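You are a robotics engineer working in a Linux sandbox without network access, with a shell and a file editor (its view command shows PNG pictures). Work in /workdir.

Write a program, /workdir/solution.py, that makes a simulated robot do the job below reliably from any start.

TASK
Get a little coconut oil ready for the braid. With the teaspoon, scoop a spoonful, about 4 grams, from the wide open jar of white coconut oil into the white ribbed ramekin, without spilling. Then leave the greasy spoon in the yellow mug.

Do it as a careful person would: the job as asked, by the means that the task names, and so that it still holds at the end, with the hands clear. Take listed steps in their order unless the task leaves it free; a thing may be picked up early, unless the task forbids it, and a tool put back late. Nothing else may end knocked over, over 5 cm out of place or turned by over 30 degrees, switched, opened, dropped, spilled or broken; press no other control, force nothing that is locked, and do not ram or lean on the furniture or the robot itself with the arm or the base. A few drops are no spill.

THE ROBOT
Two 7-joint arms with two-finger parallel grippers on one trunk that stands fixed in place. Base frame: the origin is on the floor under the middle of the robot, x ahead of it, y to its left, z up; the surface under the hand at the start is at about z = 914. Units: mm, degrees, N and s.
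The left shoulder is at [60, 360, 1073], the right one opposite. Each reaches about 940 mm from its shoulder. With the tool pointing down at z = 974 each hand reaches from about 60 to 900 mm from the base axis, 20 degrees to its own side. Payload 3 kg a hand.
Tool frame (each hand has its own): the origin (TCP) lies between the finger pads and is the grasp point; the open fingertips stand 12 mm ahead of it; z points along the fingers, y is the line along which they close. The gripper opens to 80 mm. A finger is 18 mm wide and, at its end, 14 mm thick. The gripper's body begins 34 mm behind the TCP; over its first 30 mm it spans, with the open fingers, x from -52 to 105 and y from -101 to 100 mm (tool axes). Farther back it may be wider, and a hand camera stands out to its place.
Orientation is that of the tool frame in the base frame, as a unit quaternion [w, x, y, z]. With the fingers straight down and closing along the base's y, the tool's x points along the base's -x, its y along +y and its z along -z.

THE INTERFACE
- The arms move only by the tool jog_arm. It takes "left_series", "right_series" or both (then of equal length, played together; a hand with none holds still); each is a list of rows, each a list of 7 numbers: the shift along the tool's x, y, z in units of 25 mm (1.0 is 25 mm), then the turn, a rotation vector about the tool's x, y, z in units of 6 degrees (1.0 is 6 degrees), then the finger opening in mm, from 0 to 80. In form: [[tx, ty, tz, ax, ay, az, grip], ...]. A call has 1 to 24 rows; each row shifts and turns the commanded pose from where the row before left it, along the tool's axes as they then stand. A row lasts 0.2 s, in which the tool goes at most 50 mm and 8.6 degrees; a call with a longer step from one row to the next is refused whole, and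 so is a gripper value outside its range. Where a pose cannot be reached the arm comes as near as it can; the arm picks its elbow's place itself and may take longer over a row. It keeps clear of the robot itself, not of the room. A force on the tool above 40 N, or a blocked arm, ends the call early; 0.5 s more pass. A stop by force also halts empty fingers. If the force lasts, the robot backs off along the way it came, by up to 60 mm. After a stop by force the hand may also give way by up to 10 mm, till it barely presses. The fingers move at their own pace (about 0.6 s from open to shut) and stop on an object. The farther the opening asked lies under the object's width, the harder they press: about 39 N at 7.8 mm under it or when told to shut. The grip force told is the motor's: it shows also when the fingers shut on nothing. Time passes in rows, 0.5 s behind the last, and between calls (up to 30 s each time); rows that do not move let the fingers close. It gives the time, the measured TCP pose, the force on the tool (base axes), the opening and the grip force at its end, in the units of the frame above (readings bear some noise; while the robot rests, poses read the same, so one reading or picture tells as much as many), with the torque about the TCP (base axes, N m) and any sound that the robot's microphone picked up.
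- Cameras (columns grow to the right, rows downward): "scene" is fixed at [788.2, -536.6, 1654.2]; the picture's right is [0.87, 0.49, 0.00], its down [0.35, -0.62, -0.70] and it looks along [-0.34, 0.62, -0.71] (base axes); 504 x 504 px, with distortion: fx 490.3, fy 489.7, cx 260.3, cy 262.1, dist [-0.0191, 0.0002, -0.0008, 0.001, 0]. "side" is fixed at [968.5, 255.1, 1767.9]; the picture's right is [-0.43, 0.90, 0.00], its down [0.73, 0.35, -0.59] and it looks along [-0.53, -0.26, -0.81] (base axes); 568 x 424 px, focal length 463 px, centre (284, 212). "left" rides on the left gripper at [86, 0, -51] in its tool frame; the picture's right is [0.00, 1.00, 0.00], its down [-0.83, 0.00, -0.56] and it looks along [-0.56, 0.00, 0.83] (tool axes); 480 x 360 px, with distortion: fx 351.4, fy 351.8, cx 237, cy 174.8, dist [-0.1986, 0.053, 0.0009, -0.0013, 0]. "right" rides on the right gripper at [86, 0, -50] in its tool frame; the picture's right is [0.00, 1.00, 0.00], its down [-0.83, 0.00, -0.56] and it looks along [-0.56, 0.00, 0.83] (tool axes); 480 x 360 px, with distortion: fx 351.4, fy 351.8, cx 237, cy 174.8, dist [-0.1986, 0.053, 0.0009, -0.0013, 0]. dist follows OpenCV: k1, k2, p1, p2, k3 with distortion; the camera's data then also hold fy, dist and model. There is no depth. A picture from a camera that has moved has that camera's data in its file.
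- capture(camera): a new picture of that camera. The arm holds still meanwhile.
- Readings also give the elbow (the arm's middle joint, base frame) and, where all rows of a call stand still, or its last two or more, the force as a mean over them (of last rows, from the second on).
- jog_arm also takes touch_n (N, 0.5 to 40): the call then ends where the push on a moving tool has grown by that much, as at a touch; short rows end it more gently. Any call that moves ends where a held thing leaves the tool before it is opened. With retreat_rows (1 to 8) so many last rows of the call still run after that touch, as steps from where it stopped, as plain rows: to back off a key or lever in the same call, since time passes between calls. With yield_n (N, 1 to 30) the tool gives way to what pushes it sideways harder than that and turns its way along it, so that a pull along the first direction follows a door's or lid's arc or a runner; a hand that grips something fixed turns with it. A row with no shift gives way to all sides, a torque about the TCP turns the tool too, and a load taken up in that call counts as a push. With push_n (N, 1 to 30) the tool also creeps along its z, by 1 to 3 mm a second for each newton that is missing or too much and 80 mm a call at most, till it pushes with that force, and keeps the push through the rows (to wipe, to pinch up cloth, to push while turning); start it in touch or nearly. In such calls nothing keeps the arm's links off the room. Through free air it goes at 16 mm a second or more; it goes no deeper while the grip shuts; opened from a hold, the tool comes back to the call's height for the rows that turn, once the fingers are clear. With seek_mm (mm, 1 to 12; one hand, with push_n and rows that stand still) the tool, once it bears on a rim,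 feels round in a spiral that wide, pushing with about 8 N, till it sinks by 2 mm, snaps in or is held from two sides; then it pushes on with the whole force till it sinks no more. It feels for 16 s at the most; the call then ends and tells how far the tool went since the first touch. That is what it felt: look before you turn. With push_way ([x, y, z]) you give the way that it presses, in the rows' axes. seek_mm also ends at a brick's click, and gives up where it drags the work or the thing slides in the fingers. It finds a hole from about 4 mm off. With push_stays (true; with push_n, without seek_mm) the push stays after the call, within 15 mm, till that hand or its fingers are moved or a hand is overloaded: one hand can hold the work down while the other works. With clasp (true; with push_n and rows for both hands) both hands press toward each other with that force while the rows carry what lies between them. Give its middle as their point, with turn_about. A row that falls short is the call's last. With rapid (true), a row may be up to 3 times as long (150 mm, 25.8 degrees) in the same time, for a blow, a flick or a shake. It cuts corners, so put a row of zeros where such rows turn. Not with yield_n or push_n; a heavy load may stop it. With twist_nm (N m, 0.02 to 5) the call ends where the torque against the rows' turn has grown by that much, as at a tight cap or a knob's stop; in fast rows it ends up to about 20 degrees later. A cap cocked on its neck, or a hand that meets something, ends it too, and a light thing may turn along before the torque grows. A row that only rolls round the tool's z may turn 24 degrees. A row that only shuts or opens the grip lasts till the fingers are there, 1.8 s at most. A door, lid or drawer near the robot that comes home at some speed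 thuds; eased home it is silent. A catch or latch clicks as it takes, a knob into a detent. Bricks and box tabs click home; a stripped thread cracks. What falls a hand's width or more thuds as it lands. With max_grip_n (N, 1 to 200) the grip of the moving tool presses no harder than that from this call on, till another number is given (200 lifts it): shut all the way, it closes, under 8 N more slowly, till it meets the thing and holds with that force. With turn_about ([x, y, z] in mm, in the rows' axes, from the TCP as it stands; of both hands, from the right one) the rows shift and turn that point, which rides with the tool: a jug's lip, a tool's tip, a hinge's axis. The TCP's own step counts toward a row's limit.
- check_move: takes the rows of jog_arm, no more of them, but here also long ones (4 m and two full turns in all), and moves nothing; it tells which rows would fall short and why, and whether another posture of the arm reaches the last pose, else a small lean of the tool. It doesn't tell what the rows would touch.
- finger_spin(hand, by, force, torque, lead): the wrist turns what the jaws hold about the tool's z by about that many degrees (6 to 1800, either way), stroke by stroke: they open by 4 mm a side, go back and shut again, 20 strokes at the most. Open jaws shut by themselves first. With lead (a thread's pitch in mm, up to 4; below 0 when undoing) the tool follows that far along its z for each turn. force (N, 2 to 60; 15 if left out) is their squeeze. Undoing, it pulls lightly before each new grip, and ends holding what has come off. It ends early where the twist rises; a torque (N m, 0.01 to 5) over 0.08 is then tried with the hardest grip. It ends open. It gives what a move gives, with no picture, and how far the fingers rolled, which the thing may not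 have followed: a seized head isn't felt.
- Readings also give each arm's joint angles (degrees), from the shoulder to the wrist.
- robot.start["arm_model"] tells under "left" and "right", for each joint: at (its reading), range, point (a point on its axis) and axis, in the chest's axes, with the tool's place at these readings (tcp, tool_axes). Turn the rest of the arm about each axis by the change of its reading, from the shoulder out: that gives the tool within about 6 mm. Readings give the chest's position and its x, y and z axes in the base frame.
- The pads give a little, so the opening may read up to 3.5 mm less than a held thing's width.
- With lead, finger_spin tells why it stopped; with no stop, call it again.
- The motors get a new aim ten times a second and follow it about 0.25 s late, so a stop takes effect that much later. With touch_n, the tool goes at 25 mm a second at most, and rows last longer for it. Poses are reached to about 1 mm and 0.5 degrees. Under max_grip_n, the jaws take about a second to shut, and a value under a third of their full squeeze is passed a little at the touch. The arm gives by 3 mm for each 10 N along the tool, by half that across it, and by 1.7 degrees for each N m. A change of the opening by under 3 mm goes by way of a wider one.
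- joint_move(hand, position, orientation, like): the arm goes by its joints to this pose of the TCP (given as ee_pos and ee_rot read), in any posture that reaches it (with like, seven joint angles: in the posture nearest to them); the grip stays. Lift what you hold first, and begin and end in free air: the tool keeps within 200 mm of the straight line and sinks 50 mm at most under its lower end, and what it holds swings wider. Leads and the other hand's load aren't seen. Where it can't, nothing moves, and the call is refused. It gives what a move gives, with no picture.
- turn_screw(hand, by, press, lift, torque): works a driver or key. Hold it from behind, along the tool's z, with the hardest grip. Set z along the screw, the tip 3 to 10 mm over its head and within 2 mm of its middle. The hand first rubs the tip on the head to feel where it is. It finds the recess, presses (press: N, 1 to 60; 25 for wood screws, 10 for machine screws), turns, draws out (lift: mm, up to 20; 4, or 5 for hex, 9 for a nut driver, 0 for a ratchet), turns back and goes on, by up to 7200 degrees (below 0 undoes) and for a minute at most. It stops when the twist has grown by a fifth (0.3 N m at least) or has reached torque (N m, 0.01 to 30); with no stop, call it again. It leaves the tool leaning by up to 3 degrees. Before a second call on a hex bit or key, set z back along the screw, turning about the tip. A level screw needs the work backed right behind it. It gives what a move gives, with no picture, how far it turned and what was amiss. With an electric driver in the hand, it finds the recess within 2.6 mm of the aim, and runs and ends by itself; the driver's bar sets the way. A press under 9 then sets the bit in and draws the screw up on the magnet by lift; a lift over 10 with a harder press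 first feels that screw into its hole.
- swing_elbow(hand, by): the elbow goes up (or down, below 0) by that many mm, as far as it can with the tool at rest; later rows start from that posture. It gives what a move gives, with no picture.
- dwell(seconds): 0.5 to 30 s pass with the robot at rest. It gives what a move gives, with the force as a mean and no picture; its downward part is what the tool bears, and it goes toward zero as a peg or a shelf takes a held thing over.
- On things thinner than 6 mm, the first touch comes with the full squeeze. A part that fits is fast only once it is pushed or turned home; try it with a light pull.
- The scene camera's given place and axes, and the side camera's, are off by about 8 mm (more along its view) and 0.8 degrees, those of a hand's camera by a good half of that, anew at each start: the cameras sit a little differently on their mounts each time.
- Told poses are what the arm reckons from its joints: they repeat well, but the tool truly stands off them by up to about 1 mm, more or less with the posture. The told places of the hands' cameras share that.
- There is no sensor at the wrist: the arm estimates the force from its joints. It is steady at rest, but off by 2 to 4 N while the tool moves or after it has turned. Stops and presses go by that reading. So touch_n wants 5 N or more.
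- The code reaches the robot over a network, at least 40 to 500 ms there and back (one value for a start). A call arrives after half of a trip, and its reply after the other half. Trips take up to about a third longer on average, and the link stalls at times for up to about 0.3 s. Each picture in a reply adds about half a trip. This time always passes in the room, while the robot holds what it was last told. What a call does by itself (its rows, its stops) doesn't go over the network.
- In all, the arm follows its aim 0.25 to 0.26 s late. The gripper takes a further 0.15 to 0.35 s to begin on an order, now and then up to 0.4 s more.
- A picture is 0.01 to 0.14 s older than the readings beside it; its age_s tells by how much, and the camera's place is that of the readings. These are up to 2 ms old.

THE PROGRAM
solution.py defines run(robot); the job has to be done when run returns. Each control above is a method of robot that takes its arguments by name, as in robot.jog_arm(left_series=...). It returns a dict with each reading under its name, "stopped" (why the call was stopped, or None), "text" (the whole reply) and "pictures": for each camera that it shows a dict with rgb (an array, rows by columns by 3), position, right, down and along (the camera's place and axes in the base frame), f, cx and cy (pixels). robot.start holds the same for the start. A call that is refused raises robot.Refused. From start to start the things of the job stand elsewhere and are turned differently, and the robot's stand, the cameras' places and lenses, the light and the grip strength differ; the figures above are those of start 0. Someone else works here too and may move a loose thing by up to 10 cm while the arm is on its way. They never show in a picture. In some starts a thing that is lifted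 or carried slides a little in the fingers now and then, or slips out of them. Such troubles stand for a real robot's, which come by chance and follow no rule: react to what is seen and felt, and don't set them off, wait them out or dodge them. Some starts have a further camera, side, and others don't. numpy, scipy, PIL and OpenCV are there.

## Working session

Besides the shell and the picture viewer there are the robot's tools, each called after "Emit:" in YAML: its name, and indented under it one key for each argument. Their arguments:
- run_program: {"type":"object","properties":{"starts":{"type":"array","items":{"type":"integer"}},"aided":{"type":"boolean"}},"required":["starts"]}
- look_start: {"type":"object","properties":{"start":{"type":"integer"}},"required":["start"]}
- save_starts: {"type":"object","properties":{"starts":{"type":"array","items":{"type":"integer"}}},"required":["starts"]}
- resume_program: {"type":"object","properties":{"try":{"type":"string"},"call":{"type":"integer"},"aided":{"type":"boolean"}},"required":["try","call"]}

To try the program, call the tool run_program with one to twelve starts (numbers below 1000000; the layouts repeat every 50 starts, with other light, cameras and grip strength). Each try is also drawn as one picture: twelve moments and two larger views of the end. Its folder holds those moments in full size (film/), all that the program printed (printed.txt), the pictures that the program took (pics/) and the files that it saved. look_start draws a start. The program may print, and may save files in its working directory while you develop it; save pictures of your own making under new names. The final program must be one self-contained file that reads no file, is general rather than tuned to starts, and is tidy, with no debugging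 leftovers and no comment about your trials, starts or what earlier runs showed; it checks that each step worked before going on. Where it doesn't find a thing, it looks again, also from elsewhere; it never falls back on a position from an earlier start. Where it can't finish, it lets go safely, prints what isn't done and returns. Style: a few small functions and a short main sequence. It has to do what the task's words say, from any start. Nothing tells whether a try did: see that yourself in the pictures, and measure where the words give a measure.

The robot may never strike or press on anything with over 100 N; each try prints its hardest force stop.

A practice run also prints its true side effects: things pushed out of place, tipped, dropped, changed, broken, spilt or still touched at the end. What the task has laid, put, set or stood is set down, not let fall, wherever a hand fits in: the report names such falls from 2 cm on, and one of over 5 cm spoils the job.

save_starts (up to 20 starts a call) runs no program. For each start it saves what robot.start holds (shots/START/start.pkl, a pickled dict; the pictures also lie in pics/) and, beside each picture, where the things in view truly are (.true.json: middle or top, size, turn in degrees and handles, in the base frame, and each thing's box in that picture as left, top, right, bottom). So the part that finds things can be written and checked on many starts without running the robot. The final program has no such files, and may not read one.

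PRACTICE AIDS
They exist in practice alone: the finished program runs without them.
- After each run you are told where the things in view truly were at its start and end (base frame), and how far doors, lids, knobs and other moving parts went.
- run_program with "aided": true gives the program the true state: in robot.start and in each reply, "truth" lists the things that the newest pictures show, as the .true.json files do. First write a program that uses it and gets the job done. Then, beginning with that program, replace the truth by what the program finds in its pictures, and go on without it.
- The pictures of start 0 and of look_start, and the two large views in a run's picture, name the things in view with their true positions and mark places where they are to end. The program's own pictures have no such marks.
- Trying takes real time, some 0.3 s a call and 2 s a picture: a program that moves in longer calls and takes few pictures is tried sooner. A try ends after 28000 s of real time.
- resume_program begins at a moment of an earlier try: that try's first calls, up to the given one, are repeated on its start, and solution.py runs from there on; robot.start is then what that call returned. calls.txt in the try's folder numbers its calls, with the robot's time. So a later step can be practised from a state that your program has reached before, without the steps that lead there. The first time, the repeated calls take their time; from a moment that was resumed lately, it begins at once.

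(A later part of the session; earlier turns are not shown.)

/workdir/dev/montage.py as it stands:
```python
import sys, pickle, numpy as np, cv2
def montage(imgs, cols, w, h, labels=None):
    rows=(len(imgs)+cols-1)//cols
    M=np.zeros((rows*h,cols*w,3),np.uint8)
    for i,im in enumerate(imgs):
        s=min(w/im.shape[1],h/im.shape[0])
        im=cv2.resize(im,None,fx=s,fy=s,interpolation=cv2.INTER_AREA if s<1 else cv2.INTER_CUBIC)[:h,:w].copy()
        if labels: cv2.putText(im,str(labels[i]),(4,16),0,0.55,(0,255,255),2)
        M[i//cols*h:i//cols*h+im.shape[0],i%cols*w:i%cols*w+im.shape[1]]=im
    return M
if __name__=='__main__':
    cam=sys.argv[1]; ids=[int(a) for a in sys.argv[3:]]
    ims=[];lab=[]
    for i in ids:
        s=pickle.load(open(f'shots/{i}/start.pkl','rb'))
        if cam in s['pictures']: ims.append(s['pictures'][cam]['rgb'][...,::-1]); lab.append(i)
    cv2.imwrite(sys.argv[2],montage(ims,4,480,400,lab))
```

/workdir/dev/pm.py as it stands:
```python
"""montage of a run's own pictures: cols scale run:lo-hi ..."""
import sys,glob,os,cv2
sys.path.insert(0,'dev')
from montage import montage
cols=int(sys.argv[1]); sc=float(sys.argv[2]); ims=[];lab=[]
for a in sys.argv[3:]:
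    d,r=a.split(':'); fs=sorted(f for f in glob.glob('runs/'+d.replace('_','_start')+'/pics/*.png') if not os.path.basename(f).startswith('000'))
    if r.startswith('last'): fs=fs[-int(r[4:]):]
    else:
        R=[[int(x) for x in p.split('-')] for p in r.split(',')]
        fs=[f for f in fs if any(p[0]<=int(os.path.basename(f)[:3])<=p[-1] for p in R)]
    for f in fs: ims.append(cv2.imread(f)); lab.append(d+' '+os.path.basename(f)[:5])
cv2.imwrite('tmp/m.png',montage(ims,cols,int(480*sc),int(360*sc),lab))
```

Emit:
run_program:
  starts: [40,41,42,43,44,45,46,47,48,49]

```text
start 40: the program ran to its end; ended at 178 s after 84 calls; force stops 0; side effects: none; picture: runs/053_start40/film.png
truly, at the start (base frame, mm): teaspoon middle [658.0, 172.0, 921.0], turned 91.0 degrees; coconut oil jar middle [452.0, -110.0, 954.0], turned 86.0 degrees; oil dish middle [674.0, 2.0, 937.0], turned 96.0 degrees; mug middle [630.0, -157.0, 961.0], turned 61.0 degrees; popcorn key middle [545.0, -348.0, 1092.0], slid to -0.0 (shut 0.0, open 2.0); potato key middle [524.0, -348.0, 1092.0], slid to -0.0 (shut 0.0, open 2.0); drink key middle [545.0, -348.0, 1078.0], slid to -0.0 (shut 0.0, open 2.0); pizza key middle [503.0, -348.0, 1092.0], slid to -0.0 (shut 0.0, open 2.0); plate key middle [524.0, -348.0, 1078.0], slid to -0.0 (shut 0.0, open 2.0); reheat key middle [545.0, -348.0, 1064.0], slid to -0.0 (shut 0.0, open 2.0); veg key middle [503.0, -348.0, 1078.0], slid to -0.0 (shut 0.0, open 2.0); soften key middle [524.0, -348.0, 1064.0], slid to -0.0 (shut 0.0, open 2.0); ten second key middle [545.0, -348.0, 1050.0], slid to -0.0 (shut 0.0, open 2.0); melt key middle [503.0, -348.0, 1064.0], slid to -0.0 (shut 0.0, open 2.0); thirty second key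 middle [524.0, -348.0, 1050.0], slid to -0.0 (shut 0.0, open 2.0); one minute key middle [503.0, -348.0, 1050.0], slid to -0.0 (shut 0.0, open 2.0)
truly, at the end (base frame, mm): teaspoon middle [608.0, -174.0, 981.0], turned 1.0 degrees; coconut oil jar middle [452.0, -110.0, 954.0], turned 86.0 degrees; oil dish middle [674.0, 2.0, 937.0], turned 96.0 degrees; mug middle [630.0, -157.0, 961.0], turned 61.0 degrees; pizza key middle [503.0, -348.0, 1092.0], slid to -0.0 (shut 0.0, open 2.0); veg key middle [503.0, -348.0, 1078.0], slid to -0.0 (shut 0.0, open 2.0); potato key middle [524.0, -348.0, 1092.0], slid to -0.0 (shut 0.0, open 2.0); melt key middle [503.0, -348.0, 1064.0], slid to -0.0 (shut 0.0, open 2.0); plate key middle [524.0, -348.0, 1078.0], slid to -0.0 (shut 0.0, open 2.0); popcorn key middle [545.0, -348.0, 1092.0], slid to -0.0 (shut 0.0, open 2.0); one minute key middle [503.0, -348.0, 1050.0], slid to -0.0 (shut 0.0, open 2.0); soften key middle [524.0, -348.0, 1064.0], slid to -0.0 (shut 0.0, open 2.0); drink key middle [545.0, -348.0, 1078.0], slid to -0.0 (shut 0.0, open 2.0); thirty second key middle [524.0, -348.0, 1050.0], slid to -0.0 (shut 0.0, open 2.0); reheat key middle [545.0, -348.0, 1064.0], slid to -0.0 (shut 0.0, open 2.0); ten second key middle [545.0, -348.0, 1050.0], slid to -0.0 (shut 0.0, open 2.0)
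truly, parts that move: popcorn key slides from 0 (shut) to 2 (open) mm: -0 at the start, -0 to -0 on the way, -0 at the end; potato key slides from 0 (shut) to 2 (open) mm: -0 at the start, -0 to -0 on the way, -0 at the end; drink key slides from 0 (shut) to 2 (open) mm: -0 at the start, -0 to -0 on the way, -0 at the end; pizza key slides from 0 (shut) to 2 (open) mm: -0 at the start, -0 to -0 on the way, -0 at the end; plate key slides from 0 (shut) to 2 (open) mm: -0 at the start, -0 to -0 on the way, -0 at the end; reheat key slides from 0 (shut) to 2 (open) mm: -0 at the start, -0 to -0 on the way, -0 at the end; veg key slides from 0 (shut) to 2 (open) mm: -0 at the start, -0 to -0 on the way, -0 at the end; soften key slides from 0 (shut) to 2 (open) mm: -0 at the start, -0 to -0 on the way, -0 at the end
The spoon carries about 4.1 g of oil.
Done: a spoonful of oil in the ramekin.
Done: the spoon in the mug.

start 41: the program ran to its end; ended at 164 s after 69 calls; force stops 0; side effects: none; picture: runs/053_start41/film.png
truly, at the start (base frame, mm): teaspoon middle [486.0, 252.0, 921.0], turned 110.0 degrees; coconut oil jar middle [450.0, -240.0, 954.0], turned 145.0 degrees; oil dish middle [786.0, -242.0, 937.0], turned 46.0 degrees; mug middle [618.0, -364.0, 961.0], turned 47.0 degrees; popcorn key middle [545.0, -448.0, 1092.0], slid to -0.0 (shut 0.0, open 2.0); potato key middle [524.0, -448.0, 1092.0], slid to -0.0 (shut 0.0, open 2.0); pizza key middle [503.0, -448.0, 1092.0], slid to -0.0 (shut 0.0, open 2.0); drink key middle [545.0, -448.0, 1078.0], slid to -0.0 (shut 0.0, open 2.0); plate key middle [524.0, -448.0, 1078.0], slid to -0.0 (shut 0.0, open 2.0); veg key middle [503.0, -448.0, 1078.0], slid to -0.0 (shut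 0.0, open 2.0); reheat key middle [545.0, -448.0, 1064.0], slid to -0.0 (shut 0.0, open 2.0); soften key middle [524.0, -448.0, 1064.0], slid to -0.0 (shut 0.0, open 2.0); melt key middle [503.0, -448.0, 1064.0], slid to -0.0 (shut 0.0, open 2.0); ten second key middle [545.0, -448.0, 1050.0], slid to -0.0 (shut 0.0, open 2.0); thirty second key middle [524.0, -448.0, 1050.0], slid to -0.0 (shut 0.0, open 2.0); one minute key middle [503.0, -448.0, 1050.0], slid to -0.0 (shut 0.0, open 2.0)
truly, at the end (base frame, mm): teaspoon middle [608.0, -390.0, 980.0], turned 98.0 degrees; coconut oil jar middle [450.0, -240.0, 954.0], turned 145.0 degrees; oil dish middle [786.0, -242.0, 937.0], turned 46.0 degrees; mug middle [618.0, -364.0, 961.0], turned 47.0 degrees; pizza key middle [503.0, -448.0, 1092.0], slid to -0.0 (shut 0.0, open 2.0); veg key middle [503.0, -448.0, 1078.0], slid to -0.0 (shut 0.0, open 2.0); potato key middle [524.0, -448.0, 1092.0], slid to -0.0 (shut 0.0, open 2.0); melt key middle [503.0, -448.0, 1064.0], slid to -0.0 (shut 0.0, open 2.0); plate key middle [524.0, -448.0, 1078.0], slid to -0.0 (shut 0.0, open 2.0); popcorn key middle [545.0, -448.0, 1092.0], slid to -0.0 (shut 0.0, open 2.0); one minute key middle [503.0, -448.0, 1050.0], slid to -0.0 (shut 0.0, open 2.0); soften key middle [524.0, -448.0, 1064.0], slid to -0.0 (shut 0.0, open 2.0); drink key middle [545.0, -448.0, 1078.0], slid to -0.0 (shut 0.0, open 2.0); stop key middle [544.0, -448.0, 985.0], slid to -0.0 (shut 0.0, open 2.0); door release button middle [524.0, -446.0, 956.0], slid to -0.0 (shut 0.0, open 5.0); harbour picture middle [413.0, -837.0, 1355.0], turned 180.0 degrees
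truly, parts that move: popcorn key slides from 0 (shut) to 2 (open) mm: -0 at the start, -0 to -0 on the way, -0 at the end; potato key slides from 0 (shut) to 2 (open) mm: -0 at the start, -0 to -0 on the way, -0 at the end; pizza key slides from 0 (shut) to 2 (open) mm: -0 at the start, -0 to -0 on the way, -0 at the end; drink key slides from 0 (shut) to 2 (open) mm: -0 at the start, -0 to -0 on the way, -0 at the end; plate key slides from 0 (shut) to 2 (open) mm: -0 at the start, -0 to -0 on the way, -0 at the end; veg key slides from 0 (shut) to 2 (open) mm: -0 at the start, -0 to -0 on the way, -0 at the end; reheat key slides from 0 (shut) to 2 (open) mm: -0 at the start, -0 to -0 on the way, -0 at the end; soften key slides from 0 (shut) to 2 (open) mm: -0 at the start, -0 to -0 on the way, -0 at the end
The spoon carries about 4.3 g of oil.
Done: a spoonful of oil in the ramekin.
Done: the spoon in the mug.

start 42: the program ran to its end; ended at 214 s after 106 calls; force stops 0; side effects: none; picture: runs/053_start42/film.png
truly, at the start (base frame, mm): teaspoon middle [642.0, 299.0, 921.0], turned -80.0 degrees; coconut oil jar middle [494.0, -3.0, 954.0], turned -70.0 degrees; oil dish middle [765.0, -122.0, 937.0], turned 119.0 degrees; mug middle [588.0, -222.0, 961.0], turned 146.0 degrees; popcorn key middle [545.0, -398.0, 1092.0], slid to -0.0 (shut 0.0, open 2.0); potato key middle [524.0, -398.0, 1092.0], slid to -0.0 (shut 0.0, open 2.0); drink key middle [545.0, -398.0, 1078.0], slid to -0.0 (shut 0.0, open 2.0); plate key middle [524.0, -398.0, 1078.0], slid to -0.0 (shut 0.0, open 2.0); reheat key middle [545.0, -398.0, 1064.0], slid to -0.0 (shut 0.0, open 2.0); soften key middle [524.0, -398.0, 1064.0], slid to -0.0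 (shut 0.0, open 2.0); ten second key middle [545.0, -398.0, 1050.0], slid to -0.0 (shut 0.0, open 2.0); thirty second key middle [524.0, -398.0, 1050.0], slid to -0.0 (shut 0.0, open 2.0); one key middle [545.0, -398.0, 1030.0], slid to -0.0 (shut 0.0, open 2.0); two key middle [523.0, -398.0, 1030.0], slid to -0.0 (shut 0.0, open 2.0); four key middle [544.0, -398.0, 1016.0], slid to -0.0 (shut 0.0, open 2.0); five key middle [523.0, -398.0, 1016.0], slid to -0.0 (shut 0.0, open 2.0)
truly, at the end (base frame, mm): teaspoon middle [591.0, -233.0, 980.0], turned -1.0 degrees; coconut oil jar middle [494.0, -3.0, 954.0], turned -70.0 degrees; oil dish middle [765.0, -122.0, 937.0], turned 119.0 degrees; mug middle [588.0, -222.0, 961.0], turned 146.0 degrees; pizza key middle [503.0, -398.0, 1092.0], slid to -0.0 (shut 0.0, open 2.0); veg key middle [503.0, -398.0, 1078.0], slid to -0.0 (shut 0.0, open 2.0); potato key middle [524.0, -398.0, 1092.0], slid to -0.0 (shut 0.0, open 2.0); melt key middle [502.0, -398.0, 1064.0], slid to -0.0 (shut 0.0, open 2.0); plate key middle [524.0, -398.0, 1078.0], slid to -0.0 (shut 0.0, open 2.0); popcorn key middle [545.0, -398.0, 1092.0], slid to -0.0 (shut 0.0, open 2.0); one minute key middle [502.0, -398.0, 1050.0], slid to -0.0 (shut 0.0, open 2.0); soften key middle [524.0, -398.0, 1064.0], slid to -0.0 (shut 0.0, open 2.0); drink key middle [545.0, -398.0, 1078.0], slid to -0.0 (shut 0.0, open 2.0); thirty second key middle [524.0, -398.0, 1050.0], slid to -0.0 (shut 0.0, open 2.0); reheat key middle [545.0, -398.0, 1064.0], slid to -0.0 (shut 0.0, open 2.0); ten second key middle [545.0, -398.0, 1050.0], slid to -0.0 (shut 0.0, open 2.0)
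truly, parts that move: popcorn key slides from 0 (shut) to 2 (open) mm: -0 at the start, -0 to -0 on the way, -0 at the end; potato key slides from 0 (shut) to 2 (open) mm: -0 at the start, -0 to -0 on the way, -0 at the end; drink key slides from 0 (shut) to 2 (open) mm: -0 at the start, -0 to -0 on the way, -0 at the end; plate key slides from 0 (shut) to 2 (open) mm: -0 at the start, -0 to -0 on the way, -0 at the end; reheat key slides from 0 (shut) to 2 (open) mm: -0 at the start, -0 to -0 on the way, -0 at the end; soften key slides from 0 (shut) to 2 (open) mm: -0 at the start, -0 to -0 on the way, -0 at the end; ten second key slides from 0 (shut) to 2 (open) mm: -0 at the start, -0 to -0 on the way, -0 at the end; thirty second key slides from 0 (shut) to 2 (open) mm: -0 at the start, -0 to -0 on the way, -0 at the end
The spoon carries about 4.3 g of oil.
Done: a spoonful of oil in the ramekin.
Done: the spoon in the mug.

start 43: the program ran to its end; ended at 148 s after 70 calls; force stops 0; side effects: none; picture: runs/053_start43/film.png
truly, at the start (base frame, mm): teaspoon middle [464.0, 271.0, 921.0], turned 106.0 degrees; coconut oil jar middle [588.0, -13.0, 954.0], turned -110.0 degrees; oil dish middle [738.0, 46.0, 937.0], turned 6.0 degrees; mug middle [665.0, -214.0, 961.0], turned -97.0 degrees; popcorn key middle [545.0, -348.0, 1092.0], slid to -0.0 (shut 0.0, open 2.0); potato key middle [524.0, -348.0, 1092.0], slid to -0.0 (shut 0.0, open 2.0); pizza key middle [503.0, -348.0, 1092.0], slid to -0.0 (shut 0.0, open 2.0); drink key middle [545.0, -348.0, 1078.0], slid to -0.0 (shut 0.0, open 2.0); plate key middle [524.0, -348.0, 1078.0], slid to -0.0 (shut 0.0, open 2.0); veg key middle [503.0, -348.0, 1078.0], slid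 to -0.0 (shut 0.0, open 2.0); reheat key middle [545.0, -348.0, 1064.0], slid to -0.0 (shut 0.0, open 2.0); soften key middle [524.0, -348.0, 1064.0], slid to -0.0 (shut 0.0, open 2.0); melt key middle [502.0, -348.0, 1064.0], slid to -0.0 (shut 0.0, open 2.0); ten second key middle [545.0, -348.0, 1050.0], slid to -0.0 (shut 0.0, open 2.0); thirty second key middle [524.0, -348.0, 1050.0], slid to -0.0 (shut 0.0, open 2.0); one minute key middle [502.0, -348.0, 1050.0], slid to -0.0 (shut 0.0, open 2.0)
truly, at the end (base frame, mm): teaspoon middle [679.0, -210.0, 983.0], turned 133.0 degrees; coconut oil jar middle [588.0, -13.0, 954.0], turned -110.0 degrees; oil dish middle [738.0, 46.0, 937.0], turned 6.0 degrees; mug middle [665.0, -214.0, 961.0], turned -97.0 degrees; pizza key middle [503.0, -348.0, 1092.0], slid to -0.0 (shut 0.0, open 2.0); veg key middle [503.0, -348.0, 1078.0], slid to -0.0 (shut 0.0, open 2.0); potato key middle [524.0, -348.0, 1092.0], slid to -0.0 (shut 0.0, open 2.0); melt key middle [502.0, -348.0, 1064.0], slid to -0.0 (shut 0.0, open 2.0); plate key middle [524.0, -348.0, 1078.0], slid to -0.0 (shut 0.0, open 2.0); popcorn key middle [545.0, -348.0, 1092.0], slid to -0.0 (shut 0.0, open 2.0); one minute key middle [502.0, -348.0, 1050.0], slid to -0.0 (shut 0.0, open 2.0); soften key middle [524.0, -348.0, 1064.0], slid to -0.0 (shut 0.0, open 2.0); drink key middle [545.0, -348.0, 1078.0], slid to -0.0 (shut 0.0, open 2.0); thirty second key middle [524.0, -348.0, 1050.0], slid to -0.0 (shut 0.0, open 2.0); reheat key middle [545.0, -348.0, 1064.0], slid to -0.0 (shut 0.0, open 2.0); ten second key middle [545.0, -348.0, 1050.0], slid to -0.0 (shut 0.0, open 2.0)
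truly, parts that move: popcorn key slides from 0 (shut) to 2 (open) mm: -0 at the start, -0 to -0 on the way, -0 at the end; potato key slides from 0 (shut) to 2 (open) mm: -0 at the start, -0 to -0 on the way, -0 at the end; pizza key slides from 0 (shut) to 2 (open) mm: -0 at the start, -0 to -0 on the way, -0 at the end; drink key slides from 0 (shut) to 2 (open) mm: -0 at the start, -0 to -0 on the way, -0 at the end; plate key slides from 0 (shut) to 2 (open) mm: -0 at the start, -0 to -0 on the way, -0 at the end; veg key slides from 0 (shut) to 2 (open) mm: -0 at the start, -0 to -0 on the way, -0 at the end; reheat key slides from 0 (shut) to 2 (open) mm: -0 at the start, -0 to -0 on the way, -0 at the end; soften key slides from 0 (shut) to 2 (open) mm: -0 at the start, -0 to -0 on the way, -0 at the end
The spoon carries about 3.9 g of oil.
Done: a spoonful of oil in the ramekin.
Done: the spoon in the mug.

start 44: the program ran to its end; ended at 215 s after 120 calls; force stops 0; side effects: none; picture: runs/053_start44/film.png
truly, at the start (base frame, mm): teaspoon middle [598.0, 105.0, 921.0], turned 45.0 degrees; coconut oil jar middle [467.0, 4.0, 954.0], turned 110.0 degrees; oil dish middle [648.0, -46.0, 937.0], turned -141.0 degrees; mug middle [494.0, -262.0, 961.0], turned -152.0 degrees; popcorn key middle [495.0, -398.0, 1092.0], slid to -0.0 (shut 0.0, open 2.0); potato key middle [474.0, -398.0, 1092.0], slid to -0.0 (shut 0.0, open 2.0); pizza key middle [453.0, -398.0, 1092.0], slid to -0.0 (shut 0.0, open 2.0); drink key middle [495.0, -398.0, 1078.0], slid to -0.0 (shut 0.0, open 2.0); plate key middle [474.0, -398.0, 1078.0], slid to -0.0 (shut 0.0, open 2.0); veg key middle [453.0, -398.0, 1078.0], slid to -0.0 (shut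 0.0, open 2.0); reheat key middle [495.0, -398.0, 1064.0], slid to -0.0 (shut 0.0, open 2.0); soften key middle [474.0, -398.0, 1064.0], slid to -0.0 (shut 0.0, open 2.0); melt key middle [452.0, -398.0, 1064.0], slid to -0.0 (shut 0.0, open 2.0); ten second key middle [495.0, -398.0, 1050.0], slid to -0.0 (shut 0.0, open 2.0); thirty second key middle [474.0, -398.0, 1050.0], slid to -0.0 (shut 0.0, open 2.0); one minute key middle [452.0, -398.0, 1050.0], slid to -0.0 (shut 0.0, open 2.0)
truly, at the end (base frame, mm): teaspoon middle [494.0, -257.0, 982.0], turned 8.0 degrees; coconut oil jar middle [467.0, 4.0, 954.0], turned 110.0 degrees; oil dish middle [648.0, -46.0, 937.0], turned -141.0 degrees; mug middle [494.0, -262.0, 961.0], turned -152.0 degrees; pizza key middle [453.0, -398.0, 1092.0], slid to -0.0 (shut 0.0, open 2.0); potato key middle [474.0, -398.0, 1092.0], slid to -0.0 (shut 0.0, open 2.0); veg key middle [453.0, -398.0, 1078.0], slid to -0.0 (shut 0.0, open 2.0); plate key middle [474.0, -398.0, 1078.0], slid to -0.0 (shut 0.0, open 2.0); popcorn key middle [495.0, -398.0, 1092.0], slid to -0.0 (shut 0.0, open 2.0); melt key middle [452.0, -398.0, 1064.0], slid to -0.0 (shut 0.0, open 2.0); drink key middle [495.0, -398.0, 1078.0], slid to -0.0 (shut 0.0, open 2.0); soften key middle [474.0, -398.0, 1064.0], slid to -0.0 (shut 0.0, open 2.0); one minute key middle [452.0, -398.0, 1050.0], slid to -0.0 (shut 0.0, open 2.0); reheat key middle [495.0, -398.0, 1064.0], slid to -0.0 (shut 0.0, open 2.0); thirty second key middle [474.0, -398.0, 1050.0], slid to -0.0 (shut 0.0, open 2.0); ten second key middle [495.0, -398.0, 1050.0], slid to -0.0 (shut 0.0, open 2.0)
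truly, parts that move: popcorn key slides from 0 (shut) to 2 (open) mm: -0 at the start, -0 to -0 on the way, -0 at the end; potato key slides from 0 (shut) to 2 (open) mm: -0 at the start, -0 to -0 on the way, -0 at the end; pizza key slides from 0 (shut) to 2 (open) mm: -0 at the start, -0 to -0 on the way, -0 at the end; drink key slides from 0 (shut) to 2 (open) mm: -0 at the start, -0 to -0 on the way, -0 at the end; plate key slides from 0 (shut) to 2 (open) mm: -0 at the start, -0 to -0 on the way, -0 at the end; veg key slides from 0 (shut) to 2 (open) mm: -0 at the start, -0 to -0 on the way, -0 at the end; reheat key slides from 0 (shut) to 2 (open) mm: -0 at the start, -0 to -0 on the way, -0 at the end; soften key slides from 0 (shut) to 2 (open) mm: -0 at the start, -0 to -0 on the way, -0 at the end
The spoon carries about 4.0 g of oil.
Done: a spoonful of oil in the ramekin.
Done: the spoon in the mug.

start 45: the program ran to its end; ended at 210 s after 112 calls; force stops 0; side effects: none; picture: runs/053_start45/film.png
truly, at the start (base frame, mm): teaspoon middle [624.0, 384.0, 921.0], turned 46.0 degrees; coconut oil jar middle [505.0, -115.0, 954.0], turned -3.0 degrees; oil dish middle [781.0, -98.0, 937.0], turned 135.0 degrees; mug middle [634.0, -137.0, 961.0], turned 74.0 degrees; pizza key middle [553.0, -398.0, 1092.0], slid to -0.0 (shut 0.0, open 2.0); potato key middle [574.0, -398.0, 1092.0], slid to -0.0 (shut 0.0, open 2.0); veg key middle [553.0, -398.0, 1078.0], slid to -0.0 (shut 0.0, open 2.0); popcorn key middle [595.0, -398.0, 1092.0], slid to -0.0 (shut 0.0, open 2.0); plate key middle [574.0, -398.0, 1078.0], slid to -0.0 (shut 0.0, open 2.0); melt key middle [552.0, -398.0, 1064.0], slid to -0.0 (shut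 0.0, open 2.0); drink key middle [595.0, -398.0, 1078.0], slid to -0.0 (shut 0.0, open 2.0); soften key middle [574.0, -398.0, 1064.0], slid to -0.0 (shut 0.0, open 2.0); one minute key middle [552.0, -398.0, 1050.0], slid to -0.0 (shut 0.0, open 2.0); reheat key middle [595.0, -398.0, 1064.0], slid to -0.0 (shut 0.0, open 2.0); thirty second key middle [574.0, -398.0, 1050.0], slid to -0.0 (shut 0.0, open 2.0); ten second key middle [595.0, -398.0, 1050.0], slid to -0.0 (shut 0.0, open 2.0)
truly, at the end (base frame, mm): teaspoon middle [643.0, -164.0, 982.0], turned 140.0 degrees; coconut oil jar middle [505.0, -115.0, 954.0], turned -3.0 degrees; oil dish middle [781.0, -98.0, 937.0], turned 135.0 degrees; mug middle [634.0, -137.0, 961.0], turned 74.0 degrees; pizza key middle [553.0, -398.0, 1092.0], slid to -0.0 (shut 0.0, open 2.0); veg key middle [553.0, -398.0, 1078.0], slid to -0.0 (shut 0.0, open 2.0); potato key middle [574.0, -398.0, 1092.0], slid to -0.0 (shut 0.0, open 2.0); melt key middle [552.0, -398.0, 1064.0], slid to -0.0 (shut 0.0, open 2.0); plate key middle [574.0, -398.0, 1078.0], slid to -0.0 (shut 0.0, open 2.0); one minute key middle [552.0, -398.0, 1050.0], slid to -0.0 (shut 0.0, open 2.0); popcorn key middle [595.0, -398.0, 1092.0], slid to -0.0 (shut 0.0, open 2.0); soften key middle [574.0, -398.0, 1064.0], slid to -0.0 (shut 0.0, open 2.0); drink key middle [595.0, -398.0, 1078.0], slid to -0.0 (shut 0.0, open 2.0); thirty second key middle [574.0, -398.0, 1050.0], slid to -0.0 (shut 0.0, open 2.0); reheat key middle [595.0, -398.0, 1064.0], slid to -0.0 (shut 0.0, open 2.0); ten second key middle [595.0, -398.0, 1050.0], slid to -0.0 (shut 0.0, open 2.0)
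truly, parts that move: pizza key slides from 0 (shut) to 2 (open) mm: -0 at the start, -0 to -0 on the way, -0 at the end; potato key slides from 0 (shut) to 2 (open) mm: -0 at the start, -0 to -0 on the way, -0 at the end; veg key slides from 0 (shut) to 2 (open) mm: -0 at the start, -0 to -0 on the way, -0 at the end; popcorn key slides from 0 (shut) to 2 (open) mm: -0 at the start, -0 to -0 on the way, -0 at the end; plate key slides from 0 (shut) to 2 (open) mm: -0 at the start, -0 to -0 on the way, -0 at the end; melt key slides from 0 (shut) to 2 (open) mm: -0 at the start, -0 to -0 on the way, -0 at the end; drink key slides from 0 (shut) to 2 (open) mm: -0 at the start, -0 to -0 on the way, -0 at the end; soften key slides from 0 (shut) to 2 (open) mm: -0 at the start, -0 to -0 on the way, -0 at the end
The spoon carries about 4.2 g of oil.
Not done: a spoonful of oil in the ramekin and the spoon in the mug (the right arm cannot reach its work).

start 46: the program ran to its end; ended at 181 s after 80 calls; force stops 0; side effects: none; picture: runs/053_start46/film.png
truly, at the start (base frame, mm): teaspoon middle [632.0, 208.0, 921.0], turned -133.0 degrees; coconut oil jar middle [507.0, 0.0, 954.0], turned 163.0 degrees; oil dish middle [744.0, -42.0, 937.0], turned 74.0 degrees; mug middle [631.0, -274.0, 961.0], turned -53.0 degrees; pizza key middle [553.0, -398.0, 1092.0], slid to -0.0 (shut 0.0, open 2.0); potato key middle [574.0, -398.0, 1092.0], slid to -0.0 (shut 0.0, open 2.0); popcorn key middle [595.0, -398.0, 1092.0], slid to -0.0 (shut 0.0, open 2.0); veg key middle [553.0, -398.0, 1078.0], slid to -0.0 (shut 0.0, open 2.0); plate key middle [574.0, -398.0, 1078.0], slid to -0.0 (shut 0.0, open 2.0); drink key middle [595.0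, -398.0, 1078.0], slid to -0.0 (shut 0.0, open 2.0); melt key middle [552.0, -398.0, 1064.0], slid to -0.0 (shut 0.0, open 2.0); soften key middle [574.0, -398.0, 1064.0], slid to -0.0 (shut 0.0, open 2.0); reheat key middle [595.0, -398.0, 1064.0], slid to -0.0 (shut 0.0, open 2.0); one minute key middle [552.0, -398.0, 1050.0], slid to -0.0 (shut 0.0, open 2.0); thirty second key middle [574.0, -398.0, 1050.0], slid to -0.0 (shut 0.0, open 2.0); ten second key middle [595.0, -398.0, 1050.0], slid to -0.0 (shut 0.0, open 2.0)
truly, at the end (base frame, mm): teaspoon middle [627.0, -270.0, 980.0], turned 128.0 degrees; coconut oil jar middle [507.0, 0.0, 954.0], turned 163.0 degrees; oil dish middle [744.0, -42.0, 937.0], turned 74.0 degrees; mug middle [631.0, -274.0, 961.0], turned -53.0 degrees; pizza key middle [553.0, -398.0, 1092.0], slid to -0.0 (shut 0.0, open 2.0); veg key middle [553.0, -398.0, 1078.0], slid to -0.0 (shut 0.0, open 2.0); potato key middle [574.0, -398.0, 1092.0], slid to -0.0 (shut 0.0, open 2.0); melt key middle [552.0, -398.0, 1064.0], slid to -0.0 (shut 0.0, open 2.0); plate key middle [574.0, -398.0, 1078.0], slid to -0.0 (shut 0.0, open 2.0); one minute key middle [552.0, -398.0, 1050.0], slid to -0.0 (shut 0.0, open 2.0); popcorn key middle [595.0, -398.0, 1092.0], slid to -0.0 (shut 0.0, open 2.0); soften key middle [574.0, -398.0, 1064.0], slid to -0.0 (shut 0.0, open 2.0); drink key middle [595.0, -398.0, 1078.0], slid to -0.0 (shut 0.0, open 2.0); thirty second key middle [574.0, -398.0, 1050.0], slid to -0.0 (shut 0.0, open 2.0); three key middle [552.0, -398.0, 1030.0], slid to -0.0 (shut 0.0, open 2.0); reheat key middle [595.0, -398.0, 1064.0], slid to -0.0 (shut 0.0, open 2.0)
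truly, parts that move: pizza key slides from 0 (shut) to 2 (open) mm: -0 at the start, -0 to -0 on the way, -0 at the end; potato key slides from 0 (shut) to 2 (open) mm: -0 at the start, -0 to -0 on the way, -0 at the end; popcorn key slides from 0 (shut) to 2 (open) mm: -0 at the start, -0 to -0 on the way, -0 at the end; veg key slides from 0 (shut) to 2 (open) mm: -0 at the start, -0 to -0 on the way, -0 at the end; plate key slides from 0 (shut) to 2 (open) mm: -0 at the start, -0 to -0 on the way, -0 at the end; drink key slides from 0 (shut) to 2 (open) mm: -0 at the start, -0 to -0 on the way, -0 at the end; melt key slides from 0 (shut) to 2 (open) mm: -0 at the start, -0 to -0 on the way, -0 at the end; soften key slides from 0 (shut) to 2 (open) mm: -0 at the start, -0 to -0 on the way, -0 at the end
The spoon carries about 3.8 g of oil.
Done: a spoonful of oil in the ramekin.
Done: the spoon in the mug.

start 47: the program ran to its end; ended at 255 s after 123 calls; force stops 0; side effects: none; picture: runs/053_start47/film.png
truly, at the start (base frame, mm): teaspoon middle [647.0, 268.0, 921.0], turned 162.0 degrees; coconut oil jar middle [624.0, -48.0, 954.0], turned -12.0 degrees; oil dish middle [838.0, -81.0, 937.0], turned 47.0 degrees; mug middle [734.0, -239.0, 961.0], turned -69.0 degrees; pizza key middle [553.0, -448.0, 1092.0], slid to -0.0 (shut 0.0, open 2.0); potato key middle [574.0, -448.0, 1092.0], slid to -0.0 (shut 0.0, open 2.0); veg key middle [553.0, -448.0, 1078.0], slid to -0.0 (shut 0.0, open 2.0); plate key middle [574.0, -448.0, 1078.0], slid to -0.0 (shut 0.0, open 2.0); popcorn key middle [595.0, -448.0, 1092.0], slid to -0.0 (shut 0.0, open 2.0); melt key middle [552.0, -448.0, 1064.0], slid to -0.0 (shut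 0.0, open 2.0); drink key middle [595.0, -448.0, 1078.0], slid to -0.0 (shut 0.0, open 2.0); soften key middle [574.0, -448.0, 1064.0], slid to -0.0 (shut 0.0, open 2.0); one minute key middle [552.0, -448.0, 1050.0], slid to -0.0 (shut 0.0, open 2.0); reheat key middle [595.0, -448.0, 1064.0], slid to -0.0 (shut 0.0, open 2.0); thirty second key middle [574.0, -448.0, 1050.0], slid to -0.0 (shut 0.0, open 2.0); ten second key middle [595.0, -448.0, 1050.0], slid to -0.0 (shut 0.0, open 2.0)
truly, at the end (base frame, mm): teaspoon middle [725.0, -209.0, 981.0], turned -80.0 degrees; coconut oil jar middle [624.0, -48.0, 954.0], turned -12.0 degrees; oil dish middle [838.0, -81.0, 937.0], turned 47.0 degrees; mug middle [734.0, -239.0, 961.0], turned -69.0 degrees; pizza key middle [553.0, -448.0, 1092.0], slid to -0.0 (shut 0.0, open 2.0); veg key middle [553.0, -448.0, 1078.0], slid to -0.0 (shut 0.0, open 2.0); potato key middle [574.0, -448.0, 1092.0], slid to -0.0 (shut 0.0, open 2.0); melt key middle [552.0, -448.0, 1064.0], slid to -0.0 (shut 0.0, open 2.0); plate key middle [574.0, -448.0, 1078.0], slid to -0.0 (shut 0.0, open 2.0); one minute key middle [552.0, -448.0, 1050.0], slid to -0.0 (shut 0.0, open 2.0); popcorn key middle [595.0, -448.0, 1092.0], slid to -0.0 (shut 0.0, open 2.0); soften key middle [574.0, -448.0, 1064.0], slid to -0.0 (shut 0.0, open 2.0); drink key middle [595.0, -448.0, 1078.0], slid to -0.0 (shut 0.0, open 2.0); thirty second key middle [574.0, -448.0, 1050.0], slid to -0.0 (shut 0.0, open 2.0); reheat key middle [595.0, -448.0, 1064.0], slid to -0.0 (shut 0.0, open 2.0); ten second key middle [595.0, -448.0, 1050.0], slid to -0.0 (shut 0.0, open 2.0)
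truly, parts that move: pizza key slides from 0 (shut) to 2 (open) mm: -0 at the start, -0 to -0 on the way, -0 at the end; potato key slides from 0 (shut) to 2 (open) mm: -0 at the start, -0 to -0 on the way, -0 at the end; veg key slides from 0 (shut) to 2 (open) mm: -0 at the start, -0 to -0 on the way, -0 at the end; plate key slides from 0 (shut) to 2 (open) mm: -0 at the start, -0 to -0 on the way, -0 at the end; popcorn key slides from 0 (shut) to 2 (open) mm: -0 at the start, -0 to -0 on the way, -0 at the end; melt key slides from 0 (shut) to 2 (open) mm: -0 at the start, -0 to -0 on the way, -0 at the end; drink key slides from 0 (shut) to 2 (open) mm: -0 at the start, -0 to -0 on the way, -0 at the end; soften key slides from 0 (shut) to 2 (open) mm: -0 at the start, -0 to -0 on the way, -0 at the end
The spoon carries about 4.2 g of oil.
Done: a spoonful of oil in the ramekin.
Done: the spoon in the mug.

start 48: the program ran to its end; ended at 139 s after 80 calls; force stops 0; side effects: none; picture: runs/053_start48/film.png
truly, at the start (base frame, mm): teaspoon middle [576.0, 190.0, 921.0], turned -135.0 degrees; coconut oil jar middle [557.0, 18.0, 954.0], turned -64.0 degrees; oil dish middle [679.0, -149.0, 937.0], turned -17.0 degrees; mug middle [533.0, -127.0, 961.0], turned -163.0 degrees; popcorn key middle [495.0, -398.0, 1092.0], slid to -0.0 (shut 0.0, open 2.0); potato key middle [474.0, -398.0, 1092.0], slid to -0.0 (shut 0.0, open 2.0); pizza key middle [453.0, -398.0, 1092.0], slid to -0.0 (shut 0.0, open 2.0); drink key middle [495.0, -398.0, 1078.0], slid to -0.0 (shut 0.0, open 2.0); plate key middle [474.0, -398.0, 1078.0], slid to -0.0 (shut 0.0, open 2.0); veg key middle [453.0, -398.0, 1078.0], slid to -0.0 (shut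 0.0, open 2.0); reheat key middle [495.0, -398.0, 1064.0], slid to -0.0 (shut 0.0, open 2.0); soften key middle [474.0, -398.0, 1064.0], slid to -0.0 (shut 0.0, open 2.0); melt key middle [452.0, -398.0, 1064.0], slid to -0.0 (shut 0.0, open 2.0); ten second key middle [495.0, -398.0, 1050.0], slid to -0.0 (shut 0.0, open 2.0); thirty second key middle [474.0, -398.0, 1050.0], slid to -0.0 (shut 0.0, open 2.0); one minute key middle [452.0, -398.0, 1050.0], slid to -0.0 (shut 0.0, open 2.0)
truly, at the end (base frame, mm): teaspoon middle [583.0, 62.0, 921.0], turned 152.0 degrees; coconut oil jar middle [557.0, 18.0, 954.0], turned -64.0 degrees; oil dish middle [679.0, -149.0, 937.0], turned -17.0 degrees; mug middle [533.0, -127.0, 961.0], turned -163.0 degrees; popcorn key middle [495.0, -398.0, 1092.0], slid to -0.0 (shut 0.0, open 2.0); door release button middle [473.0, -396.0, 956.0], slid to -0.0 (shut 0.0, open 5.0); microwave middle [659.0, -569.0, 1049.0], turned 180.0 degrees; microwave door middle [700.0, -411.0, 1055.0], turned to -0.0 degrees (shut 0.0, open 100.0)
truly, parts that move: popcorn key slides from 0 (shut) to 2 (open) mm: -0 at the start, -0 to -0 on the way, -0 at the end; potato key slides from 0 (shut) to 2 (open) mm: -0 at the start, -0 to -0 on the way, -0 at the end; pizza key slides from 0 (shut) to 2 (open) mm: -0 at the start, -0 to -0 on the way, -0 at the end; drink key slides from 0 (shut) to 2 (open) mm: -0 at the start, -0 to -0 on the way, -0 at the end; plate key slides from 0 (shut) to 2 (open) mm: -0 at the start, -0 to -0 on the way, -0 at the end; veg key slides from 0 (shut) to 2 (open) mm: -0 at the start, -0 to -0 on the way, -0 at the end; reheat key slides from 0 (shut) to 2 (open) mm: -0 at the start, -0 to -0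 on the way, -0 at the end; soften key slides from 0 (shut) to 2 (open) mm: -0 at the start, -0 to -0 on the way, -0 at the end
Not done: a spoonful of oil in the ramekin and the spoon in the mug (the left arm cannot reach its work).

start 49: the program ran to its end; ended at 196 s after 103 calls; force stops 0; side effects: none; picture: runs/053_start49/film.png
truly, at the start (base frame, mm): teaspoon middle [551.0, 175.0, 921.0], turned -117.0 degrees; coconut oil jar middle [572.0, -99.0, 954.0], turned 117.0 degrees; oil dish middle [778.0, -26.0, 937.0], turned 100.0 degrees; mug middle [667.0, -280.0, 961.0], turned -165.0 degrees; popcorn key middle [545.0, -398.0, 1092.0], slid to -0.0 (shut 0.0, open 2.0); potato key middle [524.0, -398.0, 1092.0], slid to -0.0 (shut 0.0, open 2.0); pizza key middle [503.0, -398.0, 1092.0], slid to -0.0 (shut 0.0, open 2.0); drink key middle [545.0, -398.0, 1078.0], slid to -0.0 (shut 0.0, open 2.0); plate key middle [524.0, -398.0, 1078.0], slid to -0.0 (shut 0.0, open 2.0); veg key middle [503.0, -398.0, 1078.0], slid to -0.0 (shut 0.0, open 2.0); reheat key middle [545.0, -398.0, 1064.0], slid to -0.0 (shut 0.0, open 2.0); soften key middle [524.0, -398.0, 1064.0], slid to -0.0 (shut 0.0, open 2.0); melt key middle [503.0, -398.0, 1064.0], slid to -0.0 (shut 0.0, open 2.0); ten second key middle [545.0, -398.0, 1050.0], slid to -0.0 (shut 0.0, open 2.0); thirty second key middle [524.0, -398.0, 1050.0], slid to -0.0 (shut 0.0, open 2.0); one minute key middle [503.0, -398.0, 1050.0], slid to -0.0 (shut 0.0, open 2.0)
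truly, at the end (base frame, mm): teaspoon middle [693.0, -285.0, 980.0], turned 130.0 degrees; coconut oil jar middle [572.0, -99.0, 954.0], turned 117.0 degrees; oil dish middle [778.0, -26.0, 937.0], turned 101.0 degrees; mug middle [667.0, -280.0, 961.0], turned -165.0 degrees; pizza key middle [503.0, -398.0, 1092.0], slid to -0.0 (shut 0.0, open 2.0); veg key middle [503.0, -398.0, 1078.0], slid to -0.0 (shut 0.0, open 2.0); potato key middle [524.0, -398.0, 1092.0], slid to -0.0 (shut 0.0, open 2.0); melt key middle [503.0, -398.0, 1064.0], slid to -0.0 (shut 0.0, open 2.0); plate key middle [524.0, -398.0, 1078.0], slid to -0.0 (shut 0.0, open 2.0); popcorn key middle [545.0, -398.0, 1092.0], slid to -0.0 (shut 0.0, open 2.0); one minute key middle [503.0, -398.0, 1050.0], slid to -0.0 (shut 0.0, open 2.0); soften key middle [524.0, -398.0, 1064.0], slid to -0.0 (shut 0.0, open 2.0); drink key middle [545.0, -398.0, 1078.0], slid to -0.0 (shut 0.0, open 2.0); thirty second key middle [524.0, -398.0, 1050.0], slid to -0.0 (shut 0.0, open 2.0); reheat key middle [545.0, -398.0, 1064.0], slid to -0.0 (shut 0.0, open 2.0); ten second key middle [545.0, -398.0, 1050.0], slid to -0.0 (shut 0.0, open 2.0)
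truly, parts that move: popcorn key slides from 0 (shut) to 2 (open) mm: -0 at the start, -0 to -0 on the way, -0 at the end; potato key slides from 0 (shut) to 2 (open) mm: -0 at the start, -0 to -0 on the way, -0 at the end; pizza key slides from 0 (shut) to 2 (open) mm: -0 at the start, -0 to -0 on the way, -0 at the end; drink key slides from 0 (shut) to 2 (open) mm: -0 at the start, -0 to -0 on the way, -0 at the end; plate key slides from 0 (shut) to 2 (open) mm: -0 at the start, -0 to -0 on the way, -0 at the end; veg key slides from 0 (shut) to 2 (open) mm: -0 at the start, -0 to -0 on the way, -0 at the end; reheat key slides from 0 (shut) to 2 (open) mm: -0 at the start, -0 to -0 on the way, -0 at the end; soften key slides from 0 (shut) to 2 (open) mm: -0 at the start, -0 to -0 on the way, -0 at the end
The spoon carries about 4.0 g of oil.
Done: a spoonful of oil in the ramekin.
Done: the spoon in the mug.
```

```bash
cd /workdir; cp -r src tmp/src_053; python dev/pm.py 6 0.65 053_48:25-200 053_45:60-200; sed -n '60,140p' runs/053_start45/calls.txt | awk '{printf "%s:%s:%s ", $1,$2,substr($4,1,3)}'; echo; echo; sed -n '24,140p' runs/053_start48/calls.txt | awk '{printf "%s:%s:%s ", $1,$2,substr($4,1,3)}'
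```

```text
60:112.8:jog 61:113.1:cap 62:114.6:jog 63:116.7:jog 64:118.4:jog 65:119.9:jog 66:120.1:cap 67:122.0:jog 68:123.7:jog 69:124.6:jog 70:125.4:che 71:127.7:jog 72:129.9:jog 73:131.2:jog 74:133.2:jog 75:136.2:jog 76:136.4:che 77:139.8:jog 78:142.9:jog 79:143.1:cap 80:144.8:jog 81:145.0:cap 82:147.1:jog 83:148.4:jog 84:149.5:jog 85:149.8:che 86:153.3:jog 87:156.8:jog 88:157.0:cap 89:157.6:cap 90:158.7:che 91:160.7:jog 92:164.8:jog 93:168.7:jog 94:173.5:dwe 95:173.7:cap 96:174.7:che 97:180.3:jog 98:180.5:cap 99:180.9:cap 100:187.4:jog 101:192.3:jog 102:193.4:jog 103:193.6:che 104:196.3:jog 105:196.5:cap 106:196.9:cap 107:198.0:che 108:200.1:jog 109:202.8:jog 110:204.4:jog 111:206.4:jog 112:210.3:jog 

24:56.6:cap 25:58.1:jog 26:58.2:cap 27:60.1:jog 28:61.4:jog 29:62.2:jog 30:62.7:che 31:66.9:jog 32:68.5:jog 33:69.9:jog 34:71.9:jog 35:75.9:jog 36:76.1:che 37:81.3:jog 38:81.4:cap 39:82.7:jog 40:82.8:cap 41:84.3:swi 42:86.1:jog 43:87.0:swi 44:88.2:jog 45:89.1:swi 46:90.1:jog 47:90.3:che 48:91.3:swi 49:94.8:jog 50:96.0:jog 51:97.8:jog 52:97.9:che 53:99.5:jog 54:99.6:cap 55:101.0:che 56:102.6:jog 57:102.7:cap 58:105.5:che 59:106.7:jog 60:106.8:cap 61:108.3:jog 62:108.5:cap 63:109.5:swi 64:111.1:jog 65:112.0:swi 66:113.2:jog 67:114.1:swi 68:115.6:jog 69:116.5:swi 70:118.4:jog 71:118.6:che 72:120.5:jog 73:120.7:cap 74:122.0:che 75:123.6:jog 76:123.7:cap 77:130.6:jog 78:134.6:jog 79:136.2:jog 80:139.4:jog 
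```

View /workdir/tmp/m.png

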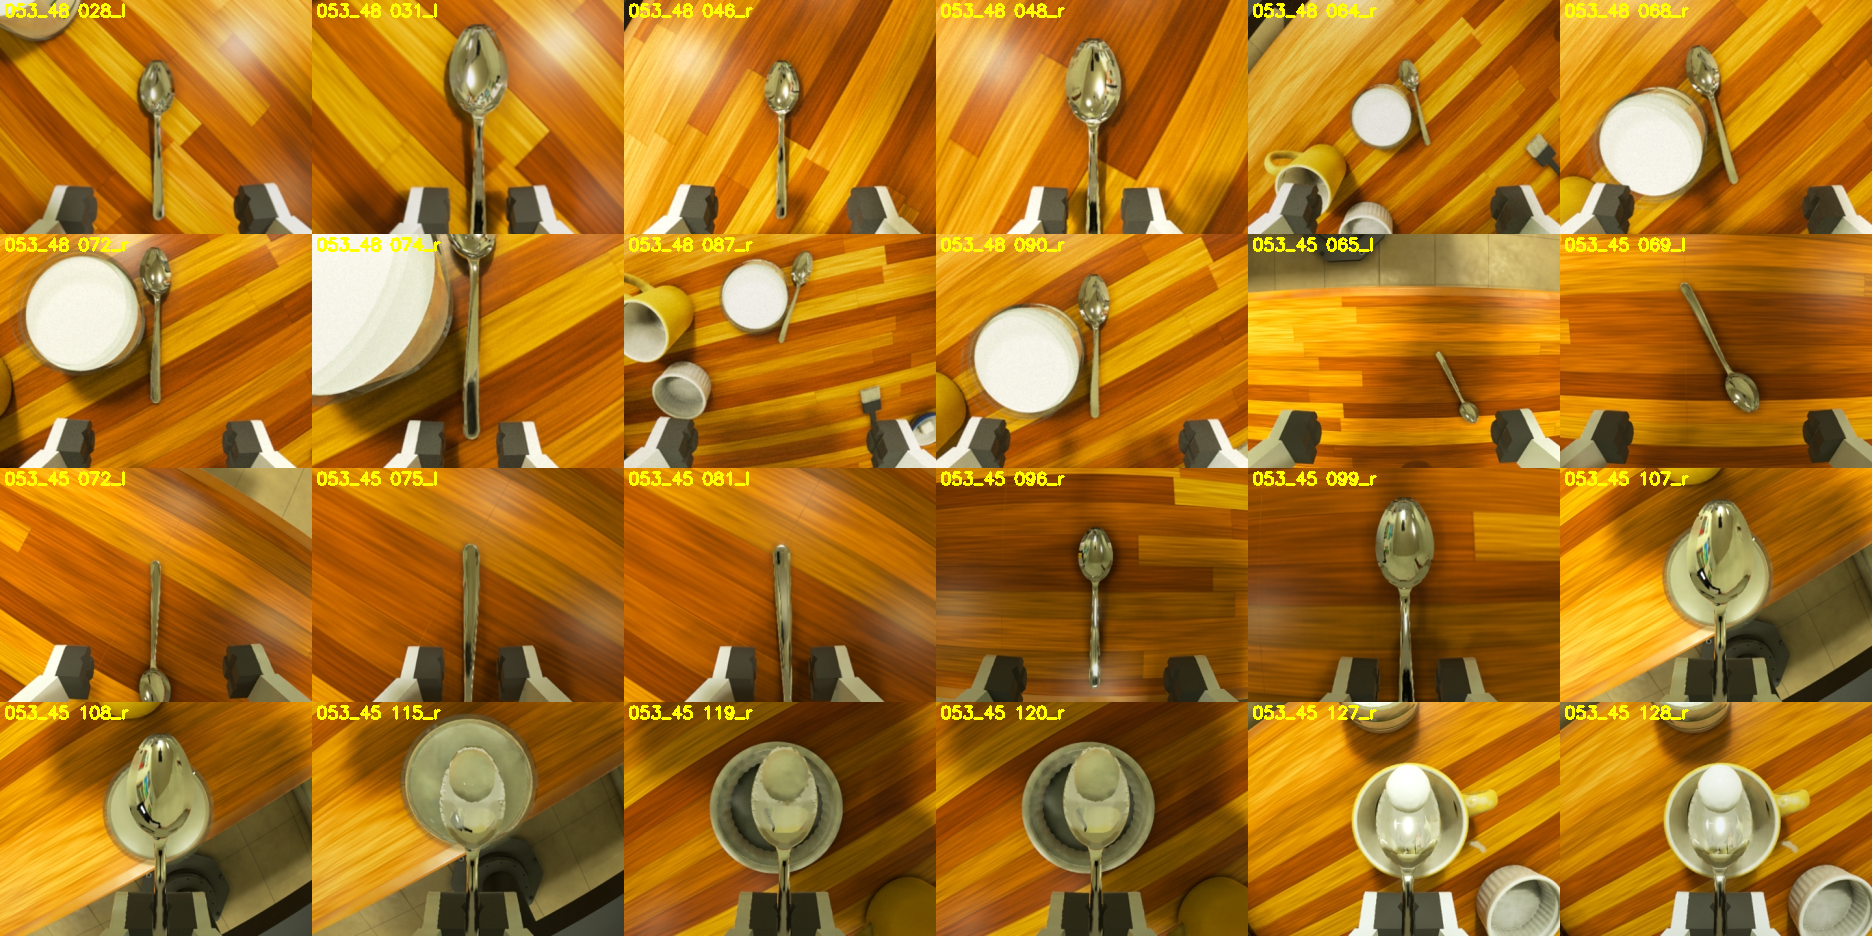

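Emit:
save_starts:
  starts: [40,41,42,43,44,45,46,47,48,49]

```text
shots/40: start.pkl, pics/000_scene.true.json, pics/000_right.true.json, pics/000_left.true.json, pics/000_side.true.json
shots/41: start.pkl, pics/000_scene.true.json, pics/000_right.true.json, pics/000_left.true.json, pics/000_side.true.json
shots/42: start.pkl, pics/000_scene.true.json, pics/000_right.true.json, pics/000_left.true.json, pics/000_side.true.json
shots/43: start.pkl, pics/000_scene.true.json, pics/000_right.true.json, pics/000_left.true.json, pics/000_side.true.json
shots/44: start.pkl, pics/000_scene.true.json, pics/000_right.true.json, pics/000_left.true.json, pics/000_side.true.json
shots/45: start.pkl, pics/000_scene.true.json, pics/000_right.true.json, pics/000_left.true.json, pics/000_side.true.json
shots/46: start.pkl, pics/000_scene.true.json, pics/000_right.true.json, pics/000_left.true.json, pics/000_side.true.json
shots/47: start.pkl, pics/000_scene.true.json, pics/000_right.true.json, pics/000_left.true.json, pics/000_side.true.json
shots/48: start.pkl, pics/000_scene.true.json, pics/000_right.true.json, pics/000_left.true.json, pics/000_side.true.json
shots/49: start.pkl, pics/000_scene.true.json, pics/000_right.true.json, pics/000_left.true.json, pics/000_side.true.json
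```

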